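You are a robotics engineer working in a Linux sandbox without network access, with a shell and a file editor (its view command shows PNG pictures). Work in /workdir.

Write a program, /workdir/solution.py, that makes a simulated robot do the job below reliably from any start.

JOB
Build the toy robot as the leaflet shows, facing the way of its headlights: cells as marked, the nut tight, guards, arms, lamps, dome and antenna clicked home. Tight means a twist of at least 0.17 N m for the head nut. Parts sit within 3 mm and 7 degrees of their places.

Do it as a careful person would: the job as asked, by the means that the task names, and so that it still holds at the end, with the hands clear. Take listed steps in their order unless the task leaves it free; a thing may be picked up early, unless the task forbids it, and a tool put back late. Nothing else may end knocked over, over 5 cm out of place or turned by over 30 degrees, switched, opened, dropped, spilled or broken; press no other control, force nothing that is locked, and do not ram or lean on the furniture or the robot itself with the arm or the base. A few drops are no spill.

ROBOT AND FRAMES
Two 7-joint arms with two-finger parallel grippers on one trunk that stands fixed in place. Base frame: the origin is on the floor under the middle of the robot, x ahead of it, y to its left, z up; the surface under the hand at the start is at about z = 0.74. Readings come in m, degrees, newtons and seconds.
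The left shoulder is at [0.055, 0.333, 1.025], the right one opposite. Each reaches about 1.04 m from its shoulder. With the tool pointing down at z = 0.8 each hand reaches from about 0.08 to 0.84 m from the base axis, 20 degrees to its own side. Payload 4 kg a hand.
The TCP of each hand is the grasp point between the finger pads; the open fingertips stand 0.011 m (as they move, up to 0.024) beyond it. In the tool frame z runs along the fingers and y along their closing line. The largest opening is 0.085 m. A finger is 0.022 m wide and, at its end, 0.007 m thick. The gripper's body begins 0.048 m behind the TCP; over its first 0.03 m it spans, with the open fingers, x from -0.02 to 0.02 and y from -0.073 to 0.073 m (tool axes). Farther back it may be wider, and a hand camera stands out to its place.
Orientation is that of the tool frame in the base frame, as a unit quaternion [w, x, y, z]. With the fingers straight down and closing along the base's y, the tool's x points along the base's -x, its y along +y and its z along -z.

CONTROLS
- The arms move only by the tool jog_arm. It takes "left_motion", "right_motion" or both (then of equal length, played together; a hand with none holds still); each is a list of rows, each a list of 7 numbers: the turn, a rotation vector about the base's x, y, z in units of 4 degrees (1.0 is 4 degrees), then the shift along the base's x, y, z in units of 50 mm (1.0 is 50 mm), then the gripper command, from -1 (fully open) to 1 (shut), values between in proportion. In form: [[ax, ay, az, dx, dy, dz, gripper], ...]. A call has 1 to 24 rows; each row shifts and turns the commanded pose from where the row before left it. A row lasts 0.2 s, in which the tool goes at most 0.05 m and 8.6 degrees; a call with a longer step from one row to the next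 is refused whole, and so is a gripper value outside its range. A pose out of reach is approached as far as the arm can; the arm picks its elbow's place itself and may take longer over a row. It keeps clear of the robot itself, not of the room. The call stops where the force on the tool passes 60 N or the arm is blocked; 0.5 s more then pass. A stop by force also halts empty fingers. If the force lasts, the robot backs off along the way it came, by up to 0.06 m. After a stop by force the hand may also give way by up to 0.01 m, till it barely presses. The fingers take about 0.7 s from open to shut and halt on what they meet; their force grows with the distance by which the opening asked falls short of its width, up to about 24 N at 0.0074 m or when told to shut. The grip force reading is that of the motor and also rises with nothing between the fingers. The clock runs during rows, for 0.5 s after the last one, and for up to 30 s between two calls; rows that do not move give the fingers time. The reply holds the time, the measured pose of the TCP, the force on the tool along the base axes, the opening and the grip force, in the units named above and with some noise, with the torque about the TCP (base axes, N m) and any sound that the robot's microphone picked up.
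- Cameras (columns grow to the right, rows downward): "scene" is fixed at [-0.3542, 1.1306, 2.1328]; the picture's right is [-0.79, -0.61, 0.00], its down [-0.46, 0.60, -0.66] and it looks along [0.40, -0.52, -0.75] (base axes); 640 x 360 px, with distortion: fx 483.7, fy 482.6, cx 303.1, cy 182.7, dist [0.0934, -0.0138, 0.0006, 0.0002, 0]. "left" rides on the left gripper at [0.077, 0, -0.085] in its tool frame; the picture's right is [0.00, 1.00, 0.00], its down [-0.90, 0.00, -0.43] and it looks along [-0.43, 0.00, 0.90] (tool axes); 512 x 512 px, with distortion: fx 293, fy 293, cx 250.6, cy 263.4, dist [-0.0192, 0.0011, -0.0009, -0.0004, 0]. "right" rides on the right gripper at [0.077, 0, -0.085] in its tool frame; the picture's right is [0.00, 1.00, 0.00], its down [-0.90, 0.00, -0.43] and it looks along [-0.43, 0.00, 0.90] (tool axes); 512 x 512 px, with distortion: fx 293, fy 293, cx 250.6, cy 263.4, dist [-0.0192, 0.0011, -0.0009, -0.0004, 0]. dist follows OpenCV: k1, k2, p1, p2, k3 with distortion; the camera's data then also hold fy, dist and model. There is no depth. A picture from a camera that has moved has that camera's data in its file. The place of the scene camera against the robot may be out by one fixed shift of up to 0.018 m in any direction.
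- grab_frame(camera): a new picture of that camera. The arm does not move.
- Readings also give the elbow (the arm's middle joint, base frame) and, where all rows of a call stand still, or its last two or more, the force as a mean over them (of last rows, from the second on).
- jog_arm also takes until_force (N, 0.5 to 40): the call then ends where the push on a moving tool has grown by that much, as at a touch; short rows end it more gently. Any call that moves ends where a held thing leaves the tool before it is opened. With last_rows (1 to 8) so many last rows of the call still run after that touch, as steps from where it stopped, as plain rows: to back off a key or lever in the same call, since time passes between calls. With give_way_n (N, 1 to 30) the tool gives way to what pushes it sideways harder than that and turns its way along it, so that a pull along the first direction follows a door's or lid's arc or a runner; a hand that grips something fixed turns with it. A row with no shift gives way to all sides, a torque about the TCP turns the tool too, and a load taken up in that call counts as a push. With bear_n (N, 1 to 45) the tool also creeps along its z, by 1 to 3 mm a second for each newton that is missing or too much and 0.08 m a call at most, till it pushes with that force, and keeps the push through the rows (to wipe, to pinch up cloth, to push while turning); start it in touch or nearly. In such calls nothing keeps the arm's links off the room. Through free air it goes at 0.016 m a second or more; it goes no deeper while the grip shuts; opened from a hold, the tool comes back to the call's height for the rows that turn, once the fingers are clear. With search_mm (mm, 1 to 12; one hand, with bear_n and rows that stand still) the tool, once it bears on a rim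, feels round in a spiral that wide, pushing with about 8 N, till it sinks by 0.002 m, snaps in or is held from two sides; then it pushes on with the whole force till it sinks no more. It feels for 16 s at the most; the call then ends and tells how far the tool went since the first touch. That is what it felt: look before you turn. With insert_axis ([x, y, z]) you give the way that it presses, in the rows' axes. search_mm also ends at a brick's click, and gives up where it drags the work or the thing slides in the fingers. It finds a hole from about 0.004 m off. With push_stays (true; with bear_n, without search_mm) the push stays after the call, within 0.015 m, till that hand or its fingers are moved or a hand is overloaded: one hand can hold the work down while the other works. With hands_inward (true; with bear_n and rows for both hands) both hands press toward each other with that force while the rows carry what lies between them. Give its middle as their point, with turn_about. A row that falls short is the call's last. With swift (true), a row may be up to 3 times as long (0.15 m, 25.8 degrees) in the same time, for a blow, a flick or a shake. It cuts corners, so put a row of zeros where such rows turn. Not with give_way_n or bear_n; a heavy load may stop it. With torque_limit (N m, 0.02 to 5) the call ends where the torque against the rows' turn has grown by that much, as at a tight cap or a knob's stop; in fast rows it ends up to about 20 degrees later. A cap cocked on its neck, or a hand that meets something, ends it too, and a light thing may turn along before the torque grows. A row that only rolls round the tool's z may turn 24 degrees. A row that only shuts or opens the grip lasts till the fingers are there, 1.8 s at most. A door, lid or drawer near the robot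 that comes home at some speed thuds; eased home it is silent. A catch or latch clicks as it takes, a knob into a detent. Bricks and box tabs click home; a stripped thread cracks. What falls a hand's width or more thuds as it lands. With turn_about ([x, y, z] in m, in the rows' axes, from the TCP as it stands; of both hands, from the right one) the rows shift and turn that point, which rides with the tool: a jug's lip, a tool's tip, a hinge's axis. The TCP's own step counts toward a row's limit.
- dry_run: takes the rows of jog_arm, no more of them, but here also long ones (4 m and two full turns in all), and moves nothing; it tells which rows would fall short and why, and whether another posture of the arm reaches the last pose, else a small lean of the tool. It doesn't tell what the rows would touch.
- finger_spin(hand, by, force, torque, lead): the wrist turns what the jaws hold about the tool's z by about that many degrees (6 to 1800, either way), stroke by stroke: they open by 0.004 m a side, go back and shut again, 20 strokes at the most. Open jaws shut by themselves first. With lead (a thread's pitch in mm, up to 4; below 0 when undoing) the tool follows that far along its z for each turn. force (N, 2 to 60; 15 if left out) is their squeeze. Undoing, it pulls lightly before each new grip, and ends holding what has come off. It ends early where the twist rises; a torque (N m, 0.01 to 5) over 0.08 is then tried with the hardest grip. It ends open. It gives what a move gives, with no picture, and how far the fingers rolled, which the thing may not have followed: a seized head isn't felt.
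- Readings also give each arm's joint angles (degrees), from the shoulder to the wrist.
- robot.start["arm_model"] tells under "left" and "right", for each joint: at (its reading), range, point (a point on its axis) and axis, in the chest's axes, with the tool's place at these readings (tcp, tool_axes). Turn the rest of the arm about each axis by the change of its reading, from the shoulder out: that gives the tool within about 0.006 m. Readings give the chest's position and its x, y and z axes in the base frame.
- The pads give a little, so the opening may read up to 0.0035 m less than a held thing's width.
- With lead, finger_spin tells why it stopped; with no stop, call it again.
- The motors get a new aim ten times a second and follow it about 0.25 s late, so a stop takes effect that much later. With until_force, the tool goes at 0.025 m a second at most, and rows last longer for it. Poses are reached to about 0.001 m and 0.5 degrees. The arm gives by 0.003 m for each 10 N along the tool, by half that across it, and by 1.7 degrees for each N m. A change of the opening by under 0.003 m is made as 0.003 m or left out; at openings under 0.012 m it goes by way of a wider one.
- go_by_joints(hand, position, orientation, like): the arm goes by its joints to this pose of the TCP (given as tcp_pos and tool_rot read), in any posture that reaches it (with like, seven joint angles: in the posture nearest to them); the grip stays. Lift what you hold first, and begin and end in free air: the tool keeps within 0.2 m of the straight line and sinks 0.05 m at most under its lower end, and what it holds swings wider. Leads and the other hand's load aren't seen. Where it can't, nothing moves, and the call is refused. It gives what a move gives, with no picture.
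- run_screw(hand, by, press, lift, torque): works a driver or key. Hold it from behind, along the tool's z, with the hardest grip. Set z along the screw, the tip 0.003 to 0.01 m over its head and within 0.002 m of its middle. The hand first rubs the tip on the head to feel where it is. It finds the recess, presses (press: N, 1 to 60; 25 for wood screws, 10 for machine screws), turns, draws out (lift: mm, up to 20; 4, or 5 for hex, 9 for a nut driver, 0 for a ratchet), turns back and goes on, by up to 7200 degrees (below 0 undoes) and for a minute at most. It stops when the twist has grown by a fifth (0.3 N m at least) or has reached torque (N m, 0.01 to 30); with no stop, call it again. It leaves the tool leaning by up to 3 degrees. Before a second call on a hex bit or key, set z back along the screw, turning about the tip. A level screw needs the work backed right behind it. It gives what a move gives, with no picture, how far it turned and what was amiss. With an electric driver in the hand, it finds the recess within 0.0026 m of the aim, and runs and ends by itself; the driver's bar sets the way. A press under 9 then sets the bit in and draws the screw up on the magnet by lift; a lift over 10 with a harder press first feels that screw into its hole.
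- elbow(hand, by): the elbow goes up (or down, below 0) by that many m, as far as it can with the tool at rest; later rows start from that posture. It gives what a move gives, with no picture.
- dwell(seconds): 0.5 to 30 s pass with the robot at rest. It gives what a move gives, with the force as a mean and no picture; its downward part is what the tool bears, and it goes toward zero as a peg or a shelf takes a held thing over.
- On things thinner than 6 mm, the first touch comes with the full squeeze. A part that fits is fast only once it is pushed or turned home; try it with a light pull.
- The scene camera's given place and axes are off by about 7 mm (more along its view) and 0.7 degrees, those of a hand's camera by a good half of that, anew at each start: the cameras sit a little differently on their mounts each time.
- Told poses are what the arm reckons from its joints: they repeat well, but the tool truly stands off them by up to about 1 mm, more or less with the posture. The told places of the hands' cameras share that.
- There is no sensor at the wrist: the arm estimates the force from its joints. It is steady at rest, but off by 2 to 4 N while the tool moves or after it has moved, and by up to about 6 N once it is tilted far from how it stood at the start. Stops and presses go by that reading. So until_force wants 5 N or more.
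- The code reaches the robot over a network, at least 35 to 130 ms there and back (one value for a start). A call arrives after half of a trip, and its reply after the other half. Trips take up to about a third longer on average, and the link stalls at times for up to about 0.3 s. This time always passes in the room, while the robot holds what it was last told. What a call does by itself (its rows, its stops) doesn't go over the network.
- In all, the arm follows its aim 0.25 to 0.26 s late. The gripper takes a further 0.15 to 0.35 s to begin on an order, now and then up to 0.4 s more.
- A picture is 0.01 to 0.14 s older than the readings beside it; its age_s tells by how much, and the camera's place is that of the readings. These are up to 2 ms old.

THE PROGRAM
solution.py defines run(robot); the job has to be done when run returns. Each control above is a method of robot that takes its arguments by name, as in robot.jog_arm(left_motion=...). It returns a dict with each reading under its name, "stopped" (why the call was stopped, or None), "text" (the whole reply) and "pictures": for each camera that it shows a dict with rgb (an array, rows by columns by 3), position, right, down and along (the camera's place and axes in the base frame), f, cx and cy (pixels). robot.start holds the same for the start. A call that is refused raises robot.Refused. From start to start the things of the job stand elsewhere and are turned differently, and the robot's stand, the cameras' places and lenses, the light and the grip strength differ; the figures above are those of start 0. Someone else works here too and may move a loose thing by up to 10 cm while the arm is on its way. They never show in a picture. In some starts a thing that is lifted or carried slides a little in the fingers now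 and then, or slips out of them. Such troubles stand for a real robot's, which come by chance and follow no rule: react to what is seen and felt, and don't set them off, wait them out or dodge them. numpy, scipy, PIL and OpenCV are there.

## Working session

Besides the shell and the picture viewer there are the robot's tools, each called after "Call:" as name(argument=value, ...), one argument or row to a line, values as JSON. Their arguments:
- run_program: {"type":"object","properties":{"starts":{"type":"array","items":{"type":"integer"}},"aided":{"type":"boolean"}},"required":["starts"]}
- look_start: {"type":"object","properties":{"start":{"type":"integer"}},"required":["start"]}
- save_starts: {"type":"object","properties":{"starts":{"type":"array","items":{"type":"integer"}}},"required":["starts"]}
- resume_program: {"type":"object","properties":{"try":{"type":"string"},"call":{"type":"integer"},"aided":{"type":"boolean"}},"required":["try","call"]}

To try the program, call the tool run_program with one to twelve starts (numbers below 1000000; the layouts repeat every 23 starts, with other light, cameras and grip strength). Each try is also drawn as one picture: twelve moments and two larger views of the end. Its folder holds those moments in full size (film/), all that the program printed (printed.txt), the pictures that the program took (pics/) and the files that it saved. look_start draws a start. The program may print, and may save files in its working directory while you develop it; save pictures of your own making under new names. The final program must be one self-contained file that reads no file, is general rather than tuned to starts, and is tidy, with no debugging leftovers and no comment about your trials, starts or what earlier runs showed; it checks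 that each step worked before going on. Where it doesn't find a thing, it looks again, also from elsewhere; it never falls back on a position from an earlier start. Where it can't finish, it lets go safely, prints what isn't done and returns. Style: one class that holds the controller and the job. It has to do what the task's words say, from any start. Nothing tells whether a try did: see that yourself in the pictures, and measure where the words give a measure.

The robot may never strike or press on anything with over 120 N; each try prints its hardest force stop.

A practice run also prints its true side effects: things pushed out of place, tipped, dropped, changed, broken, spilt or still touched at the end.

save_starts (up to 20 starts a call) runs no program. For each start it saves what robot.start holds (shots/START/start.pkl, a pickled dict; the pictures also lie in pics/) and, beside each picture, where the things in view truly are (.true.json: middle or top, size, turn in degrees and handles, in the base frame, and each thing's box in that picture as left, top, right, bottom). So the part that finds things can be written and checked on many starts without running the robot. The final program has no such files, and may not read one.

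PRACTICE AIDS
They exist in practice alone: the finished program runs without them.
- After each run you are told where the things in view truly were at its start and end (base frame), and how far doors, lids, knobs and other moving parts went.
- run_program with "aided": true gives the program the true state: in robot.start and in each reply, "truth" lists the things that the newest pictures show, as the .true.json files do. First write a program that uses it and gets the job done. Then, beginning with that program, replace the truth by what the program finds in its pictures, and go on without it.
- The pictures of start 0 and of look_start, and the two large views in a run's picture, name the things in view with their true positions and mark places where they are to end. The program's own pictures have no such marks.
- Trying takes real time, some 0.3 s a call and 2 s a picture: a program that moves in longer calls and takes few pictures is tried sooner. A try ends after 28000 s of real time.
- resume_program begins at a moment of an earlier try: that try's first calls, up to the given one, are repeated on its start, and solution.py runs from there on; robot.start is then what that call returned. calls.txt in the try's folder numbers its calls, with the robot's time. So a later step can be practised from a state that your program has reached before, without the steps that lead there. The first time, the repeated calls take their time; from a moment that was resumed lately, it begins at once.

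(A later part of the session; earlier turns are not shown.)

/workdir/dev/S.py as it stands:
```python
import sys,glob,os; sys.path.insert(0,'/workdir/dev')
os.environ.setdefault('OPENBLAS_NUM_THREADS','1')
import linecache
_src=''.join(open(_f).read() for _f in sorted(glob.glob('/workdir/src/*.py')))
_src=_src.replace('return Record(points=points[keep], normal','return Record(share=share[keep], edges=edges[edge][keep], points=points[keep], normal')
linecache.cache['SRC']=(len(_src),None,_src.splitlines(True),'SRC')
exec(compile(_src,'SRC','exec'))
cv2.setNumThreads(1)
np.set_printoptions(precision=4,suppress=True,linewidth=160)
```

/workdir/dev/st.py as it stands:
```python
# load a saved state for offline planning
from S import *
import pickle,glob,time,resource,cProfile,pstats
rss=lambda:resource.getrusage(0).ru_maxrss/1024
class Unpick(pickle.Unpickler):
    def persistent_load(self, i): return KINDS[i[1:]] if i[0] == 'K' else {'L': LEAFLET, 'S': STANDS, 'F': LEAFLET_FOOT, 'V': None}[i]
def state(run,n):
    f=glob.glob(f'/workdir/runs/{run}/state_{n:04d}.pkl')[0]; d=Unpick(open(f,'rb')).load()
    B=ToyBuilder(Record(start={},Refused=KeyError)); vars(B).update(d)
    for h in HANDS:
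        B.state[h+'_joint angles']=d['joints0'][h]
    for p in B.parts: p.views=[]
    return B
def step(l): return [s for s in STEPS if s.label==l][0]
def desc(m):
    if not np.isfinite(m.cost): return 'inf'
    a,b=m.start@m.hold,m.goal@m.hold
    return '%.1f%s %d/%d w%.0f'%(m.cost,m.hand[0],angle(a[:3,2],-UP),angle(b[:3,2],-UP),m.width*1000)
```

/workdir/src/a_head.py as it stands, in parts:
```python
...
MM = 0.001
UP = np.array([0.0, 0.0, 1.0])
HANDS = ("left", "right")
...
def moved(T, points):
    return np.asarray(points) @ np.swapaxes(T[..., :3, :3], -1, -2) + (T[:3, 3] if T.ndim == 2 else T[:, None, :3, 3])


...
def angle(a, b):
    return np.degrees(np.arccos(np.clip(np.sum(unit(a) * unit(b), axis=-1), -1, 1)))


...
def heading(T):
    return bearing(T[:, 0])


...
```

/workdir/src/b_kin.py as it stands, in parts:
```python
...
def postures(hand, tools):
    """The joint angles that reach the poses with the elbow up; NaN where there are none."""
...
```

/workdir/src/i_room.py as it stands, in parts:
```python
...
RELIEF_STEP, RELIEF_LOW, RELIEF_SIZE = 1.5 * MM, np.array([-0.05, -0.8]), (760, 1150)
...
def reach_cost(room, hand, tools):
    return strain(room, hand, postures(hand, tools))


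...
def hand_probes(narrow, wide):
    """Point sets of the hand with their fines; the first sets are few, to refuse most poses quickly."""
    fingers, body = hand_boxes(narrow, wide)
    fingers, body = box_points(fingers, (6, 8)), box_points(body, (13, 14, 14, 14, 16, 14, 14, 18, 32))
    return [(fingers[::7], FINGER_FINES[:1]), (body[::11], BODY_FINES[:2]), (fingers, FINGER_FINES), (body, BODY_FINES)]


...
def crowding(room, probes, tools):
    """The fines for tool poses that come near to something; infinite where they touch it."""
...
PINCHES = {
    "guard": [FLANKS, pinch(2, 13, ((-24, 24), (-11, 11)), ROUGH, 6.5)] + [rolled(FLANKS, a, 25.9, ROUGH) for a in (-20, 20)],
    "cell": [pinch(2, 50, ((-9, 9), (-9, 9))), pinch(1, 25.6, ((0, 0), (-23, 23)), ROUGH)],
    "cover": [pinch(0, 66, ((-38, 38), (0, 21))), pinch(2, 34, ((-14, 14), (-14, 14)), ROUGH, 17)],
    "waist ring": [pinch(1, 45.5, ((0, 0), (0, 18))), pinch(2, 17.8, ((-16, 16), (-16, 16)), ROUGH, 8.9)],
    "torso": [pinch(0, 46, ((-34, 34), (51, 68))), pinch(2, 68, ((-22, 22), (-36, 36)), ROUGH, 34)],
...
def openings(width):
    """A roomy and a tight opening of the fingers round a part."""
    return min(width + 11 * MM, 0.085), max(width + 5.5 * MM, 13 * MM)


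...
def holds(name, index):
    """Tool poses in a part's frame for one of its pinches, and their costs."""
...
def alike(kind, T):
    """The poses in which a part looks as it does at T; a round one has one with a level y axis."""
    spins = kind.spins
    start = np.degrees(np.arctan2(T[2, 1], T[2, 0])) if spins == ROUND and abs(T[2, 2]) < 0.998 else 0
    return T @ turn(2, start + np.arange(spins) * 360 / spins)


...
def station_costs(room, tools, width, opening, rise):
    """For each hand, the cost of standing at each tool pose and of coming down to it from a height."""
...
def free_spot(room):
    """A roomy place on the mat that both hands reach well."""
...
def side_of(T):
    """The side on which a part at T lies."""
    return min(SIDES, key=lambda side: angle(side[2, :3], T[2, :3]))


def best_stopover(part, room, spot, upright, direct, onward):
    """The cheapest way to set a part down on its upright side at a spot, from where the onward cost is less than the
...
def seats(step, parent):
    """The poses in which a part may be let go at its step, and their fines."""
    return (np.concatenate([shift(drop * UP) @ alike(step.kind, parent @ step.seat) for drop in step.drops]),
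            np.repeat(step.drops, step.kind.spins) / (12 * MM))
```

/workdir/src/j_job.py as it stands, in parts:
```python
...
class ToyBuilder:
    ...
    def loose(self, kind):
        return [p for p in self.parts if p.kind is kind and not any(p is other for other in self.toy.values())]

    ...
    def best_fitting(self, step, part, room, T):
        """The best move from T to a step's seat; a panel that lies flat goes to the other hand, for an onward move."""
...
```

```bash
cd /workdir/dev; for s in 117 128 135; do echo == $s; head -30 ../runs/013_start$s/log.txt | cut -c1-260; done
```

```text
== 117
faults ['backpack']
    TRAVEL FAILED left [0.45 0.27 1.06] [-0.3 -249.7 0.0 | 0.3 0.3 -10.0] [131.1 -18.3 152.4  84.2   8.2  79.3 101. ] [[ 8.57 12.01  0.   90.32  0.   77.67 81.43]]
    TRAVEL FAILED left [0.62 0.17 1.04] [167.6 -352.9 -20.6 | 0.4 0.2 -40.0] [131.1 -18.3 152.4  84.2   8.2  79.3 101. ] [[ 16.19  39.39   0.    50.84   0.    89.76 103.81]]
    TRAVEL FAILED left [0.61 0.17 1.04] [162.4 -348.9 -20.6 | 0.4 0.2 -55.0] [131.1 -18.3 152.4  84.2   8.2  79.3 101. ] [[ 15.95  38.33   0.    52.81   0.    88.87 119.05]]
    TRAVEL FAILED left [0.62 0.16 1.04] [173.8 -355.4 -20.6 | 0.4 0.3 -25.0] [131.1 -18.3 152.4  84.2   8.2  79.3 101. ] [[16.26 40.57  0.   48.66  0.   90.77 88.74]]
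    TRAVEL FAILED left [0.61 0.18 1.04] [158.4 -343.6 -20.6 | 0.5 0.1 -70.0] [131.1 -18.3 152.4  84.2   8.2  79.3 101. ] [[ 15.55  37.43   0.    54.44   0.    88.13 134.45]]
    TRAVEL FAILED left [0.56 0.17 1.03] [108.3 -350.3 -31.1 | 11.6 -7.0 -84.6] [131.1 -18.3 152.4  84.2   8.2  79.3 101. ] [[ 21.96  23.38   0.    81.29   7.87  65.89 140.42]]
    TRAVEL FAILED left [0.51 0.16 1.01] [63.8 -362.2 -51.6 | 22.7 -14.1 -83.5] [131.1 -18.3 152.4  84.2   8.2  79.3 101. ] [[ 31.49  15.07   0.   101.42  23.07  48.84 120.45]]
    TRAVEL FAILED left [0.51 0.19 1.01] [59.7 -331.0 -51.6 | 21.4 -17.5 -98.2] [131.1 -18.3 152.4  84.2   8.2  79.3 101. ] [[ 23.36  10.43   0.   107.6   14.34  40.63 147.49]]
    TRAVEL FAILED left [0.56 0.19 1.03] [105.7 -331.0 -31.1 | 11.0 -8.8 -99.5] [131.1 -18.3 152.4  84.2   8.2  79.3 101. ] [[ 17.97  21.15   0.    84.69   4.14  62.79 160.5 ]]
    TRAVEL FAILED left [0.4  0.57 1.09] [-50.3 50.3 30.0 | -0.1 0.5 110.0] [131.1 -18.3 152.4  84.2   8.2  79.3 101. ] [[-35.38  14.26   0.    81.83   0.    83.91   5.38]]
    TRAVEL FAILED left [0.4  0.57 1.09] [-50.3 50.3 30.0 | -0.1 0.5 110.0] [131.1 -18.3 152.4  84.2   8.2  79.3 101. ] [[-35.38  14.26   0.    81.83   0.    83.91   5.38]]
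    TRAVEL FAILED left [0.4  0.57 1.09] [-50.4 50.3 30.0 | -0.1 0.5 110.0] [131.1 -18.3 152.4  84.2   8.2  79.3 101. ] [[-35.38  14.26   0.    81.83   0.    83.91   5.38]]
    TRAVEL FAILED left [0.4  0.57 1.09] [-50.4 50.3 30.0 | -0.1 0.5 110.0] [131.1 -18.3 152.4  84.2   8.2  79.3 101. ] [[-35.38  14.26   0.    81.83   0.    83.91   5.38]]
survey t=56 cpu=33 base [0.63 0.19] 0 missing [] unsure ['panel', 'green lamp']
== left guard  #24 t=56 cpu=33 mb=203
  take guard left cost 2.0 lean 9/9 open 34 at [0.42 0.08 0.75] up 1->0 tip [19.  0.  5.]
    TRAVEL FAILED left [0.4  0.06 0.83] [-45.7 -460.4 -228.2 | 8.7 -2.8 -48.2] [131.  -18.3 152.2  84.2   8.2  79.3 100.9] [[ 44.06  33.39   0.   106.04  13.04  41.32  74.38]]
  !! SETBACK RuntimeError('the left hand found no way') ['fetch', 'take', 'take', 'reach']
== left guard  #28 t=77 cpu=35 mb=215
  take guard left cost 2.0 lean 9/9 open 34 at [ 0.57 -0.01  0.75] up 1->0 tip [19.  0.  5.]
    TRAVEL FAILED left [ 0.56 -0.03  0.83] [105.3 -549.3 -228.1 | 9.2 -1.7 -35.8] [131.  -18.3 152.2  84.2   8.2  79.3 100.9] [[40.27 53.25  0.   63.07  9.62 65.53 71.5 ]]
  !! SETBACK RuntimeError('the left hand found no way') ['fetch', 'take', 'take', 'reach']
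== left guard  #28 t=77 cpu=37 mb=215
  take guard right cost 2.9 lean 27/27 open 34 at [ 0.57 -0.01  0.75] up 1->0 tip [4. 0. 7.]
    TRAVEL FAILED left [0.4  0.57 1.09] [-50.2 50.4 30.2 | -0.1 0.5 110.0] [131.  -18.3 152.2  84.2   8.2  79.3 100.9] [[-35.38  14.26   0.    81.83   0.    83.91   5.38]]
    TRAVEL FAILED left [0.4  0.57 1.09] [-50.2 50.4 30.2 | -0.1 0.5 110.0] [131.  -18.3 152.2  84.2   8.2  79.3 100.9] [[-35.38  14.26   0.    81.83   0.    83.91   5.38]]
    v6 inspect [-0.1 0.6 -0.0 | 0.3 0.2 0.0] m=1.16 lead 3.8 9.7 plain 
  taken w=22.7/23.0
    TRAVEL FAILED left [0.4  0.57 1.09] [-50.2 50.4 30.2 | -0.1 0.5 110.0] [130.9 -18.3 152.2  84.2   8.2  79.3 100.9] [[-35.38  14.26   0.    81.83   0.    83.91   5.38]]
== 128
faults ['left arm', 'dome', 'nut']
    TRAVEL FAILED left [0.45 0.27 1.06] [-0.1 -250.4 0.0 | -0.1 0.4 -10.1] [126.2 -18.9 145.2  84.6  10.9  79.4  98.4] [[ 8.57 12.01  0.   90.32  0.   77.67 81.43]]
    TRAVEL FAILED left [0.51 0.12 1.04] [56.5 -403.1 -22.2 | 0.0 0.4 -40.1] [126.2 -18.9 145.2  84.6  10.9  79.4  98.4] [[25.32 26.13  0.   74.03  0.   79.84 94.68]]
    TRAVEL FAILED left [0.5  0.12 1.04] [51.3 -399.1 -22.2 | 0.1 0.4 -55.1] [126.2 -18.9 145.2  84.6  10.9  79.4  98.4] [[ 25.16  25.23   0.    75.46   0.    79.31 109.84]]
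    TRAVEL FAILED left [0.51 0.11 1.04] [62.6 -405.6 -22.2 | -0.0 0.4 -25.1] [126.2 -18.9 145.2  84.6  10.9  79.4  98.4] [[25.29 27.05  0.   72.54  0.   80.4  79.71]]
    TRAVEL FAILED left [0.5  0.13 1.04] [47.2 -393.8 -22.2 | 0.1 0.4 -70.1] [126.2 -18.9 145.2  84.6  10.9  79.4  98.4] [[ 24.8   24.42   0.    76.73   0.    78.85 125.2 ]]
survey t=79 cpu=28 base [0.52 0.14] -180 missing [] unsure ['panel', 'backpack', 'nut']
== left guard  #46 t=79 cpu=28 mb=175
  take guard left cost 2.0 lean 9/9 open 34 at [ 0.54 -0.05  0.75] up 1->0 tip [19.  0.  5.]
    TRAVEL FAILED left [ 0.52 -0.05  0.83] [116.1 -618.3 -258.0 | -12.0 -1.8 149.7] [118.2 -15.3 148.6  82.9   8.   83.9   0.5] [[ 42.2   45.14   0.    80.74   6.9   47.09 133.32]]
  !! SETBACK RuntimeError('the left hand found no way') ['fetch', 'take', 'take', 'reach']
== left guard  #47 t=100 cpu=30 mb=215
  take guard right cost 2.0 lean 9/9 open 34 at [ 0.54 -0.05  0.75] up 1->0 tip [19.  0.  5.]
    v7 inspect [-0.7 -0.4 -0.1 | 0.6 -0.2 0.1] m=1.15 lead 2.6 5.8 plain 
  taken w=23.0/23.0
    v8 toy [0.5 0.3 -0.0 | 0.0 0.0 0.1] m=1.03 
    v9 held [-0.1 -0.0 -0.2 | 0.4 -0.2 -0.1] m=1.06 n=121
    v9 toy [0.1 -0.0 0.4 | 0.0 0.1 -0.0] m=1.05 
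    v10 held [-0.0 -0.0 0.0 | 0.4 0.1 -0.0] m=1.06 n=120
    v10 toy [-0.1 0.0 -0.1 | 0.0 0.0 -0.0] m=1.04 
  lowered to 1.2 peck [0. 0. 0.] F [-1.9 -1.1  5.4]
      #79 t=143 jog_arm {'bear_n': 24}  F=[-7.7 -5.8 25.2] z=816.2 w=22.7 | heard: snap
    v11 toy [-0.3 0.2 0.1 | -0.0 -0.0 0.0] m=1.08 
  v11 CHECK left guard home=True fast=True [0.1 -0.1 -0.3 | 0.2 -0.2 0.1] m=1.14 lead 23.0 ev 5682
== right guard  #83 t=148 cpu=33 mb=215
  take guard left cost 2.5 lean 9/9 open 34 at [0.57 0.01 0.75] up 1->0 tip [19.  0.  5.]
    TRAVEL FAILED left [0.55 0.01 0.83] [147.8 -561.2 -258.9 | -13.3 -4.2 168.4] [118.  -15.4 148.4  82.9   8.1  83.9   0.4] [[ 36.94  44.83   0.    81.73   9.45  47.61 118.09]]
  !! SETBACK RuntimeError('the left hand found no way') ['fetch', 'take', 'take', 'reach']
== right guard  #85 t=154 cpu=34 mb=219
  take guard right cost 3.0 lean 9/9 open 28 at [0.57 0.01 0.75] up 1->0 tip [23.  0.  6.]
== 135
faults []
    TRAVEL FAILED left [0.45 0.52 1.06] [-21.9 248.3 -20.5 | 0.0 -0.0 100.0] [152.7 -17.3 135.6  84.8  12.1  82.8 162.7] [[-26.13  17.25   0.    83.26   0.    79.48 106.13]]
    TRAVEL FAILED left [0.4  0.57 1.09] [-71.6 298.0 9.9 | -0.0 -0.0 -150.1] [171.3 -14.4 162.3  84.2   4.4  82.  170.8] [[-35.38  14.26   0.    81.83   0.    83.91   5.38]]
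    TRAVEL FAILED left [0.4  0.57 1.09] [-71.6 298.0 9.9 | -0.0 -0.0 -150.1] [171.3 -14.4 162.3  84.2   4.4  82.  170.8] [[-35.38  14.26   0.    81.83   0.    83.91   5.38]]
    TRAVEL FAILED left [0.45 0.27 1.06] [-21.7 -1.7 -20.4 | -0.1 0.1 90.0] [172.2 -14.4 163.4  84.2   4.1  82.  171.1] [[ 8.57 12.01  0.   90.32  0.   77.67 81.43]]
    TRAVEL FAILED left [0.62 0.01 1.03] [150.2 -263.8 -52.0 | 4.7 -11.3 44.8] [172.2 -14.4 163.4  84.2   4.1  82.  171.1] [[ 35.34  49.82   0.    33.87  11.86  94.18 100.75]]
    TRAVEL FAILED left [0.61 0.02 1.03] [138.4 -248.4 -52.0 | 3.1 -11.6 29.9] [172.2 -14.4 163.4  84.2   4.1  82.  171.1] [[ 34.31  42.63   0.    48.    10.86  84.21 115.07]]
    TRAVEL FAILED left [0.65 0.05 1.04] [178.5 -217.6 -41.5 | -0.0 0.1 15.0] [172.2 -14.4 163.4  84.2   4.1  82.  171.1] [[ 24.95  56.4    0.    16.87   0.   106.73 140.05]]
    TRAVEL FAILED left [0.6  0.04 1.03] [130.9 -230.4 -52.0 | 1.6 -11.8 14.9] [172.2 -14.4 163.4  84.2   4.1  82.  171.1] [[ 32.32  37.5    0.    57.57   9.03  76.89 131.25]]
    TRAVEL FAILED left [0.55 0.06 1.01] [82.4 -211.1 -72.5 | 0.0 -23.9 0.0] [172.2 -14.4 163.4  84.2   4.1  82.  171.1] [[ 36.04  23.25   0.    89.4   18.47  49.06 134.04]]
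    TRAVEL FAILED left [0.6  0.04 1.03] [130.9 -230.4 -52.0 | 1.6 -11.8 14.9] [172.2 -14.4 163.4  84.2   4.1  82.  171.1] [[ 32.32  37.5    0.    57.57   9.03  76.89 131.25]]
    TRAVEL FAILED left [0.56 0.03 1.01] [86.5 -242.3 -72.5 | 3.1 -23.7 14.8] [172.2 -14.4 163.4  84.2   4.1  82.  171.1] [[ 41.36  29.21   0.    79.66  23.16  59.42 113.79]]
    TRAVEL FAILED left [0.6  0.06 1.03] [128.4 -211.1 -52.0 | 0.0 -11.9 0.0] [172.2 -14.4 163.4  84.2   4.1  82.  171.1] [[ 29.39  34.     0.    63.83   6.17  71.79 149.21]]
    TRAVEL FAILED left [0.4  0.57 1.09] [-71.7 298.3 9.6 | 0.1 0.0 -150.0] [172.2 -14.4 163.4  84.2   4.1  82.  171.1] [[-35.38  14.26   0.    81.83   0.    83.91   5.38]]
    TRAVEL FAILED left [0.4  0.57 1.09] [-71.7 298.3 9.6 | 0.1 0.0 -150.0] [172.2 -14.4 163.4  84.2   4.1  82.  171.1] [[-35.38  14.26   0.    81.83   0.    83.91   5.38]]
    TRAVEL FAILED left [0.4  0.57 1.09] [-71.7 298.3 9.6 | 0.1 0.0 -150.0] [172.1 -14.4 163.3  84.2   4.1  82.  171.1] [[-35.38  14.26   0.    81.83   0.    83.91   5.38]]
    TRAVEL FAILED left [0.4  0.57 1.09] [-71.7 298.3 9.6 | 0.1 0.0 -150.0] [172.1 -14.4 163.3  84.2   4.1  82.  171.1] [[-35.38  14.26   0.    81.83   0.    83.91   5.38]]
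survey t=58 cpu=39 base [0.67 0.06] -155 missing [] unsure ['head', 'panel', 'backpack', 'nut']
== left guard  #22 t=58 cpu=39 mb=168
  take guard left cost 2.1 lean 9/9 open 34 at [ 0.59 -0.18  0.75] up 1->0 tip [19.  0.  5.]
    TRAVEL FAILED left [ 0.6  -0.16  0.83] [131.7 -427.7 -248.7 | -7.9 -9.7 -118.4] [172.  -14.4 163.2  84.2   4.1  82.  171. ] [[ 37.86  67.65   0.    31.32  -9.43  76.05 -97.22]]
  !! SETBACK RuntimeError('the left hand found no way') ['fetch', 'take', 'take', 'reach']
== left guard  #25 t=78 cpu=41 mb=209
  take guard right cost 2.7 lean 18/18 open 34 at [ 0.59 -0.18  0.75] up 1->0 tip [4. 0. 6.]
    TRAVEL FAILED left [0.4  0.57 1.09] [-71.5 298.4 9.6 | 0.1 0.0 -150.0] [172.  -14.4 163.2  84.2   4.1  82.  171. ] [[-35.38  14.26   0.    81.83   0.    83.91   5.38]]
    TRAVEL FAILED left [0.4  0.57 1.09] [-71.5 298.4 9.6 | 0.1 0.0 -150.0] [172.  -14.4 163.2  84.2   4.1  82.  171. ] [[-35.38  14.26   0.    81.83   0.    83.91   5.38]]
    v5 inspect [-0.8 -0.6 -0.1 | 0.3 -0.2 0.2] m=1.17 lead 2.2 7.4 plain 
  taken w=22.7/23.0
    TRAVEL FAILED left [0.4  0.57 1.09] [-71.6 298.4 9.7 | 0.1 0.0 -150.0] [172.  -14.4 163.1  84.2   4.2  82.  171. ] [[-35.38  14.26   0.    81.83   0.    83.91   5.38]]
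    TRAVEL FAILED left [0.4  0.57 1.09] [-71.6 298.4 9.7 | 0.1 0.0 -150.0] [172.  -14.4 163.1  84.2   4.2  82.  171. ] [[-35.38  14.26   0.    81.83   0.    83.91   5.38]]
```

```bash
cd /workdir/dev; grep -n "TRAVEL FAILED" ../runs/013_start132/log.txt | head -3 | cut -c1-250; n=$(grep -n "TRAVEL FAILED" ../runs/013_start132/log.txt | head -1 | cut -d: -f1); sed -n "$((n-22)),$((n+3))p" ../runs/013_start132/log.txt | cut -c1-250; cat lg.py
```

```text
128:    TRAVEL FAILED left [ 0.34 -0.05  0.9 ] [-47.2 -12.9 70.3 | 23.8 23.9 88.5] [ -11.6   56.6  -44.6  124.8   72.1  -17.9 -174.6] [[ 68.1   25.78   0.   108.34  34.44  41.85  86.7 ]]
129:    TRAVEL FAILED left [ 0.44 -0.05  0.9 ] [53.6 -12.9 70.4 | 23.8 -23.7 -86.9] [ -11.6   56.6  -44.7  124.8   72.   -17.8 -174.6] [[ 36.89  52.15   0.    56.04 -14.13  91.37 -34.78]]
130:    TRAVEL FAILED left [ 0.34 -0.04  0.9 ] [-45.4 0.1 70.4 | 25.9 19.9 74.0] [ -11.6   56.6  -44.7  124.8   72.   -17.8 -174.6] [[ 64.59  21.73   0.   115.51  35.97  31.82 101.32]]
    v46 toy [-0.1 0.2 -0.0 | 0.0 0.0 -0.0] m=1.03 
  lowered to -0.4 peck [0. 0. 0.] F [-1.1  2.5  2.3]
    v47 toy [0.1 -0.2 -0.1 | -0.2 -0.2 0.1] m=0.99 
  v47 CHECK torso home=True fast=False [-0.1 -0.3 -0.5 | -0.2 0.0 0.1] m=1.00 lead 12.5 ev 6829
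== backpack  #371 t=608 cpu=67 mb=257
  take backpack right cost 1.3 lean 0/0 open 47 at [ 0.51 -0.09  0.75] up 0->0 tip [-6. -0. 24.]
    v48 inspect [0.1 1.0 -0.0 | 0.2 -0.0 -0.1] m=1.15 lead 4.2 8.4 plain 
  taken w=35.9/36.0
      #390 t=643 jog_arm {} row 8 (right hand): the held thing left the tool; the commanded pose is now the measured one F=[-1.2  1.5 -0.9] z=902.8 w=0.0 | 
  !! SETBACK RuntimeError('the backpack slipped out of the fingers') ['place', 'reach', 'travel', 'travel', 'jog', 'jog', 'play', '<genexpr>', 'call']
== backpack  #390 t=643 cpu=70 mb=261
    RECOVER backpack [ 0.53 -0.08  0.86]
    recovered [ 0.5  -0.09  0.77] merit 1.13
    study backpack
    v51 inspect [-0.8 -0.2 -0.1 | 0.2 0.1 -0.0] m=1.08 lead 1.0 1.0 plain 
  take backpack left cost 4.4 lean 36/54 open 40 at [ 0.5  -0.09  0.77] up 90->0 tip [ 5. -7. 25.]
    v52 inspect [0.2 -0.8 -0.0 | -0.1 -0.0 0.0] m=0.90 lead 0.0 1.0 plain 
  taken w=28.9/29.0
  SET DOWN backpack [ 0.38 -0.05  0.75]
    v53 held [-0.3 0.3 0.6 | -0.6 0.3 -0.7] m=0.93 n=142
    v54 inspect [-0.4 0.5 0.2 | -0.1 -0.0 -1.0] m=1.09 lead 0.0 UNSURE 
    study backpack
    TRAVEL FAILED left [ 0.34 -0.05  0.9 ] [-47.2 -12.9 70.3 | 23.8 23.9 88.5] [ -11.6   56.6  -44.6  124.8   72.1  -17.9 -174.6] [[ 68.1   25.78   0.   108.34  34.44  41.85  86.7 ]]
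    TRAVEL FAILED left [ 0.44 -0.05  0.9 ] [53.6 -12.9 70.4 | 23.8 -23.7 -86.9] [ -11.6   56.6  -44.7  124.8   72.   -17.8 -174.6] [[ 36.89  52.15   0.    56.04 -14.13  91.37 -34.78]]
    TRAVEL FAILED left [ 0.34 -0.04  0.9 ] [-45.4 0.1 70.4 | 25.9 19.9 74.0] [ -11.6   56.6  -44.7  124.8   72.   -17.8 -174.6] [[ 64.59  21.73   0.   115.51  35.97  31.82 101.32]]
    TRAVEL FAILED left [ 0.44 -0.06  0.9 ] [51.9 -26.0 70.4 | 21.2 -27.7 -101.4] [ -11.6   56.6  -44.7  124.8   72.   -17.8 -174.6] [[ 40.4   56.12   0.    47.57 -10.15  98.09 -24.89]]
import sys,re,glob
def nums(s): return [float(x) for x in re.findall(r'-?\d+\.\d',s)]
run=sys.argv[1]; only=[a for a in sys.argv[2:] if a!='-v']; full='-v' in sys.argv
for d in sorted(glob.glob(f'/workdir/runs/{run}*/log.txt')):
    print('#####',d.split('/')[-2]); t=open(d).read(); last=None; prevbad=False
    for blk in re.split(r'(?m)^(?===)',t):
        L=blk.split('\n'); head=L[0]
        if only and not any(o in head for o in only): continue
        out=[]; bad=False
        for l in L[1:]:
            m=re.search(r'\[([^\]]*\|[^\]]*)\] m=(\S+)',l); big=False
            if m:
                v=nums(m.group(1)); big=max(map(abs,v[:3]))>1.8 or max(map(abs,v[3:]))>2.5 or float(m.group(2))<0.4
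            if re.search(r'FAIL|!!|RECOVER|Error|thud|crack|leant|RETAKE|REFUSED|60 N|blocked|REVIEW \[.[a-z]',l): bad=True
            if not full and re.match(r'\s+v\d+ (held|toy|inspect)',l) and not big and 'False' not in l: continue
            if l.startswith('  taken') or not l: continue
            l=re.sub(r' +',' ',l).replace("jog_arm ",'').replace("'",'').replace('SETBACK RuntimeError','').replace('until_force','uf').replace('peck [0. 0. 0.]','')
            l=re.sub(r'\[ ','[',l); l=re.sub(r'\) \[(.*), (\S+, \S+)\]$',r') \2',l)
            if big and 'CHECK' in l: bad=True
            out.append(l[:190])
        if blk.count('lowered')>2: bad=True
        if (bad or only or head.startswith('survey')) and out!=last: print(head); print('\n'.join(out))
        last=out
```

View /workdir/start0/pics/000_scene.png

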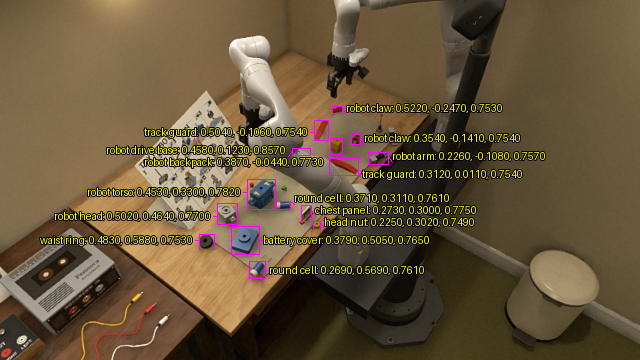

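```bash
cd /workdir/dev; python lg.py 013_start116 claw | head -30; python lg.py 013_start120 claw | head -30; cat ed.py
```

```text
##### 013_start116
== left claw  #674 t=1230 cpu=92 mb=290
 take claw right cost 4.3 lean 45/45 open 24 at [0.4 -0.05 0.75] up 1->1 tip [-8. -0. 11.]
 lowered to -0.2  F [2.4 -2.2 4.1]
 v90 CHECK left claw home=True fast=False [0.0 -0.4 0.1 | 0.1 0.2 -0.2] m=0.95 lead 10.0 ev 2568
== right claw  #708 t=1281 cpu=97 mb=290
 !! (no hand can fit the right claw as it lies) [fetch]
##### 013_start120
== left claw  #1097 t=2013 cpu=176 mb=312
 take claw left cost 2.5 lean 9/9 open 29 at [0.23 -0.25 0.75] up 0->0 tip [-4. -0. 4.]
 lowered to 0.2  F [-2.5 -1. 2.9]
 v163 CHECK left claw home=True fast=False [0.2 -0.4 1.6 | -0.0 1.9 -0.5] m=0.98 lead 9.5 ev 1736
== right claw  #1130 t=2063 cpu=180 mb=312
 !! (no hand can fit the right claw as it lies) [fetch]
def sub(f,a,b,n=1):
    f='/workdir/'+f; s=open(f).read(); assert s.count(a)>=1,(f,a); open(f,'w').write(s.replace(a,b) if n==0 else s.replace(a,b,n))
def cut(f,a,b,new):
    f='/workdir/'+f; s=open(f).read(); i=s.index(a); j=s.index(b,i) if b else len(s); open(f,'w').write(s[:i]+new+s[j:])
A,Bk,C,D,Er,F,G,H,I,J=['src/'+n+'.py' for n in 'a_head b_kin c_mesh d_shapes e_render f_colour g_fit h_find i_room j_job'.split()]
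DBG='dev/dbg.py'
```

```bash
cd /workdir/dev; cat > r3.py <<'E'
from st import *
import sys
for run,n in (('013_start116',708),('013_start120',1130)):
    B=state(run,n); st=step('right claw'); part=B.loose(st.kind)[0]
    part.shunned=[]; B.barred=[]
    room=B.room(part); print(run,'part',part.T[:3,3],heading(part.T),part.T[2,:3],'toy',B.toy['base'].T[:3,3],heading(B.toy['base'].T))
    goals,fines=seats(st,B.toy[st.parent].T); print('seat',goals[0][:3,3],heading(goals[0]), goals[0][2,:3])
    print(desc(B.best_fitting(st,part,room,part.T)))
    tools,costs=holds('claw',0); print(len(tools))
    put=station_costs(room,goals@tools[:,None],.018,openings(.018)[1],st.depth+5*MM)[:,:,0]
    cr=crowding(room,hand_probes(.018,openings(.018)[1]),goals[0]@tools)
    lean=angle((goals[0]@tools)[:,:3,2],-UP)
    ok=np.isfinite(cr)&(lean<93); print('free at seat',ok.sum(),'leans',np.unique(lean[ok].round()),'reachable',np.isfinite(put).sum(1))
    get=station_costs(room,alike(part.kind,part.T)@tools[:,None],.018,openings(.018)[1],.06)[:,:,0]
    print('get',np.isfinite(get).sum(1),'both',np.isfinite(get+put).sum(1))
    seen=set()
    for i in np.flatnonzero(ok):
        t=goals[0]@tools[i]; key=tuple(t[:3,:3].round(2).ravel())
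        if key in seen: continue
        seen.add(key)
        print(' lean',round(lean[i]),t[:3,2].round(2),*[ (postures(h,t)[0].round(), round(float(reach_cost(room,h,t)[0]),1)) for h in HANDS], put[:,i].round(1), get[:,i].round(1))
E
./py r3.py | cut -c1-260
```

```text
013_start116 part [ 0.3182 -0.2666  0.7402] 90.47534548029014 [0.0109 0.0212 0.9997] toy [0.5186 0.0397 0.7489] 177.6818656019514
seat [0.4568 0.0949 0.8934] 177.84472256344964 [-0.0099  0.0026  0.9999]
inf
3932
free at seat 136 leans [ 1.  8. 10. 19. 28. 37. 46. 55.] reachable [136 136]
get [0 0] both [0 0]
 lean 8 [-0.15  0.   -0.99] (array([ 28.,  33.,   0.,  85.,  -4.,  70., -24.]), 0.0) (array([ 43.,  48.,  -0.,  56.,  -6.,  82., -44.]), 0.0) [1.2 1.2] [inf inf]
 lean 8 [-0.15  0.   -0.99] (array([ 28.,  33.,   0.,  85.,  -4.,  70., 156.]), 0.3) (array([ 43.,  48.,  -0.,  56.,  -6.,  82., 136.]), 0.0) [1.8 1.2] [inf inf]
 lean 1 [ 0.01 -0.   -1.  ] (array([ 30.,  27.,   0.,  94.,   0.,  58., -28.]), 0.0) (array([ 47.,  43.,  -0.,  66.,   1.,  71., -49.]), 0.0) [0.9 0.9] [inf inf]
 lean 1 [ 0.01 -0.   -1.  ] (array([ 30.,  28.,   0.,  94.,   0.,  58., 152.]), 0.2) (array([ 47.,  43.,  -0.,  65.,   1.,  71., 131.]), 0.0) [1.6 1.2] [inf inf]
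 lean 10 [ 0.17 -0.01 -0.99] (array([ 34.,  22.,   0., 103.,   7.,  46., -36.]), 0.0) (array([ 51.,  38.,  -0.,  75.,   9.,  61., -57.]), 0.0) [0.9 0.9] [inf inf]
 lean 10 [ 0.17 -0.01 -0.99] (array([ 34.,  22.,   0., 103.,   7.,  46., 144.]), 0.1) (array([ 51.,  38.,  -0.,  75.,   9.,  61., 123.]), 0.0) [1.  0.9] [inf inf]
 lean 19 [ 0.32 -0.01 -0.95] (array([ 38.,  19.,   0., 112.,  18.,  35., -49.]), 0.0) (array([ 55.,  36.,  -0.,  83.,  20.,  53., -68.]), 0.0) [1. 1.] [inf inf]
 lean 19 [ 0.32 -0.01 -0.95] (array([ 38.,  19.,   0., 112.,  18.,  35., 131.]), 0.0) (array([ 55.,  36.,  -0.,  83.,  20.,  53., 112.]), 0.0) [1. 1.] [inf inf]
 lean 28 [ 0.46 -0.02 -0.89] (array([ 42.,  17.,   0., 120.,  40.,  27., -74.]), 0.0) (array([ 60.,  34.,  -0.,  89.,  34.,  48., -83.]), 0.0) [1.2 1.2] [inf inf]
 lean 28 [ 0.46 -0.02 -0.89] (array([ 42.,  17.,   0., 120.,  40.,  27., 106.]), 0.0) (array([60., 34., -0., 89., 34., 48., 97.]), 0.0) [1.2 1.2] [inf inf]
 lean 37 [ 0.6  -0.02 -0.8 ] (array([  48.,   17.,    0.,  128.,   74.,   26., -111.]), 0.1) (array([  65.,   34.,   -0.,   95.,   50.,   46., -101.]), 0.0) [1.5 1.3] [inf inf]
 lean 37 [ 0.6  -0.02 -0.8 ] (array([ 48.,  17.,   0., 128.,  74.,  26.,  69.]), 0.1) (array([65., 34., -0., 95., 50., 46., 79.]), 0.0) [1.5 1.3] [inf inf]
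 lean 46 [ 0.71 -0.03 -0.7 ] (array([  53.,   20.,    0.,  134.,  100.,   34., -143.]), 0.4) (array([  69.,   36.,   -0.,  100.,   65.,   48., -119.]), 0.0) [2.1 1.4] [inf inf]
 lean 46 [ 0.71 -0.03 -0.7 ] (array([ 53.,  20.,   0., 134., 100.,  34.,  37.]), 0.4) (array([ 69.,  36.,  -0., 100.,  65.,  48.,  61.]), 0.0) [2.1 1.4] [inf inf]
 lean 55 [ 0.81 -0.03 -0.58] (array([  59.,   26.,    0.,  140.,  113.,   48., -164.]), 1.3) (array([  73.,   39.,   -0.,  104.,   77.,   54., -134.]), 0.0) [3.9 1.5] [inf inf]
 lean 55 [ 0.81 -0.03 -0.58] (array([ 59.,  26.,   0., 140., 113.,  48.,  16.]), 0.8) (array([ 73.,  39.,  -0., 104.,  77.,  54.,  46.]), 0.0) [3.  1.5] [inf inf]
013_start120 part [ 0.234  -0.147   0.7459] -81.36153957747736 [0.0774 0.4521 0.8886] toy [0.4187 0.0408 0.7483] 178.53643129388092
seat [0.3565 0.0946 0.894 ] 178.56155664114033 [0.0044 0.0009 1.    ]
inf
3932
free at seat 150 leans [ 0.  9. 18. 27. 36. 45. 54.] reachable [118 118]
get [0 0] both [0 0]
 lean 9 [-0.16  0.   -0.99] (array([ 34.,  23.,   0., 102.,  -6.,  63., -29.]), 0.0) (array([ 50.,  38.,  -0.,  75.,  -8.,  73., -49.]), 0.0) [1.2 1.2] [inf inf]
 lean 9 [-0.16  0.   -0.99] (array([ 34.,  24.,   0., 101.,  -6.,  63., 151.]), 0.2) (array([ 50.,  39.,  -0.,  74.,  -8.,  73., 131.]), 0.0) [1.5 1.2] [inf inf]
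 lean 0 [-0. -0. -1.] (array([ 38.,  18.,   0., 109.,  -0.,  53., -36.]), 0.0) (array([ 54.,  34.,  -0.,  81.,  -0.,  64., -56.]), 0.0) [1.2 1.2] [inf inf]
 lean 0 [-0. -0. -1.] (array([ 37.,  19.,   0., 108.,  -0.,  53., 144.]), 0.1) (array([ 54.,  35.,  -0.,  81.,  -0.,  65., 125.]), 0.0) [1.3 1.2] [inf inf]
 lean 9 [ 0.15 -0.   -0.99] (array([ 43.,  14.,   0., 116.,   8.,  44., -47.]), 0.0) (array([ 60.,  31.,  -0.,  88.,   9.,  57., -66.]), 0.0) [0.9 0.9] [inf inf]
 lean 9 [ 0.15 -0.   -0.99] (array([ 43.,  14.,   0., 116.,   8.,  44., 133.]), 0.0) (array([ 60.,  31.,  -0.,  88.,   9.,  57., 114.]), 0.0) [0.9 0.9] [inf inf]
 lean 18 [ 0.3  -0.01 -0.95] (array([ 49.,  11.,   0., 123.,  22.,  36., -65.]), 0.0) (array([ 65.,  30.,  -0.,  93.,  21.,  52., -78.]), 0.0) [1. 1.] [inf inf]
 lean 18 [ 0.3  -0.01 -0.95] (array([ 49.,  11.,   0., 123.,  22.,  36., 115.]), 0.0) (array([ 65.,  30.,  -0.,  93.,  21.,  52., 102.]), 0.0) [1. 1.] [inf inf]
 lean 27 [ 0.45 -0.01 -0.89] (array([ 56.,  10.,   0., 129.,  44.,  32., -91.]), 0.1) (array([ 70.,  29.,  -0.,  98.,  34.,  49., -94.]), 0.0) [1.4 1.2] [inf inf]
 lean 27 [ 0.45 -0.01 -0.89] (array([ 56.,  10.,   0., 129.,  44.,  32.,  89.]), 0.1) (array([70., 29., -0., 98., 34., 49., 86.]), 0.0) [1.4 1.2] [inf inf]
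 lean 36 [ 0.58 -0.02 -0.81] (array([  65.,   11.,    0.,  136.,   67.,   34., -121.]), inf) (array([  76.,   30.,   -0.,  103.,   48.,   50., -110.]), inf) [inf inf] [inf inf]
 lean 36 [ 0.58 -0.02 -0.81] (array([ 65.,  11.,   0., 136.,  67.,  34.,  59.]), inf) (array([ 76.,  30.,  -0., 103.,  48.,  50.,  70.]), inf) [inf inf] [inf inf]
 lean 45 [ 0.7  -0.02 -0.71] (array([  73.,   16.,    0.,  141.,   83.,   42., -146.]), inf) (array([  81.,   33.,   -0.,  106.,   60.,   53., -125.]), inf) [inf inf] [inf inf]
 lean 45 [ 0.7  -0.02 -0.71] (array([ 73.,  16.,   0., 141.,  83.,  42.,  34.]), inf) (array([ 81.,  33.,  -0., 106.,  60.,  53.,  55.]), inf) [inf inf] [inf inf]
 lean 54 [ 0.81 -0.02 -0.59] (array([  80.,   23.,    0.,  145.,   92.,   52., -165.]), inf) (array([  85.,   37.,   -0.,  108.,   70.,   59., -138.]), inf) [inf inf] [inf inf]
 lean 54 [ 0.81 -0.02 -0.59] (array([ 80.,  23.,   0., 145.,  92.,  52.,  15.]), inf) (array([ 85.,  37.,  -0., 108.,  70.,  59.,  42.]), inf) [inf inf] [inf inf]
```

```bash
cd /workdir/dev; cat > r4.py <<'E'
from st import *
import sys
ims=[]
for run,n in (('013_start116',708),('013_start120',1130)):
    B=state(run,n); st=step('right claw'); part=B.loose(st.kind)[0]
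    part.shunned=[]; B.barred=[]
    room=B.room(part)
    print([(p.kind.name,p.T[:3,3].round(3)) for p in B.parts if p.T is not None and np.linalg.norm(p.T[:2,3]-part.T[:2,3])<.1], B.mat[:3,3],heading(B.mat))
    for idx in range(3):
        tools,costs=holds('claw',idx); w=PINCHES['claw'][idx].width
        t=part.T@tools; lean=angle(t[:,:3,2],-UP)
        cr=crowding(room,hand_probes(w,openings(w)[1]),t)
        print(idx,len(t),'lean ok',(lean<93).sum(),'free',np.isfinite(cr).sum(),[np.isfinite(reach_cost(room,h,t)+cr).sum() for h in HANDS])
    c=((part.T[:2,3]-RELIEF_LOW)/RELIEF_STEP).astype(int)
    im=np.clip((room.layers[0][c[0]-50:c[0]+50,c[1]-50:c[1]+50]-.735)/.04*255,0,255).astype(np.uint8)
    im=cv2.cvtColor(im,cv2.COLOR_GRAY2BGR)
    for p in moved(part.T,part.kind.shape.cloud):
        q=((p[:2]-RELIEF_LOW)/RELIEF_STEP+.5).astype(int)-c+50; im[q[0],q[1],2]=255
    ims.append(cv2.resize(im[::-1,::-1],None,fx=4,fy=4,interpolation=0))
    m=best_stopover(part,room,free_spot(B.room()),side_of(st.seat),np.inf,lambda T:B.best_fitting(st,part,room,T).cost); print(desc(m))
cv2.imwrite('/workdir/view/a.png',np.hstack(ims))
E
./py r4.py | cut -c1-260; grep -n '"claw"' -A6 ../src/d_shapes.py | head -30
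```

```text
[('claw', array([ 0.318, -0.267,  0.74 ]))] [0.4778 0.0402 0.7476] 0.036105463248157686
0 3932 lean ok 2072 free 0 [np.int64(0), np.int64(0)]
1 4176 lean ok 2136 free 0 [np.int64(0), np.int64(0)]
2 17976 lean ok 17976 free 0 [np.int64(0), np.int64(0)]
inf
[('claw', array([ 0.234, -0.147,  0.746]))] [0.3781 0.0407 0.7476] -0.016026916924913783
0 3932 lean ok 1856 free 59 [np.int64(0), np.int64(0)]
1 4176 lean ok 2088 free 39 [np.int64(0), np.int64(0)]
2 17976 lean ok 9370 free 0 [np.int64(0), np.int64(0)]
inf
178:    "arm": arm_pieces(), "claw": claw_pieces(), "antenna": antenna_pieces(), "dome": dome_pieces(),
179-    "red lamp": lamp_pieces("red"), "green lamp": lamp_pieces("green")}.items()}
180-MAT = mesh(block("mat", (-140, 140), (-430, 430), (-8, 0)), 40)
181-LEAFLET, STANDS = mesh(leaflet_pieces(), 12), mesh(stand_pieces())
182-LEAFLET_FOOT = mesh(block("other", (-10, 210), (-232, 232), (0, 9)), 12)
```

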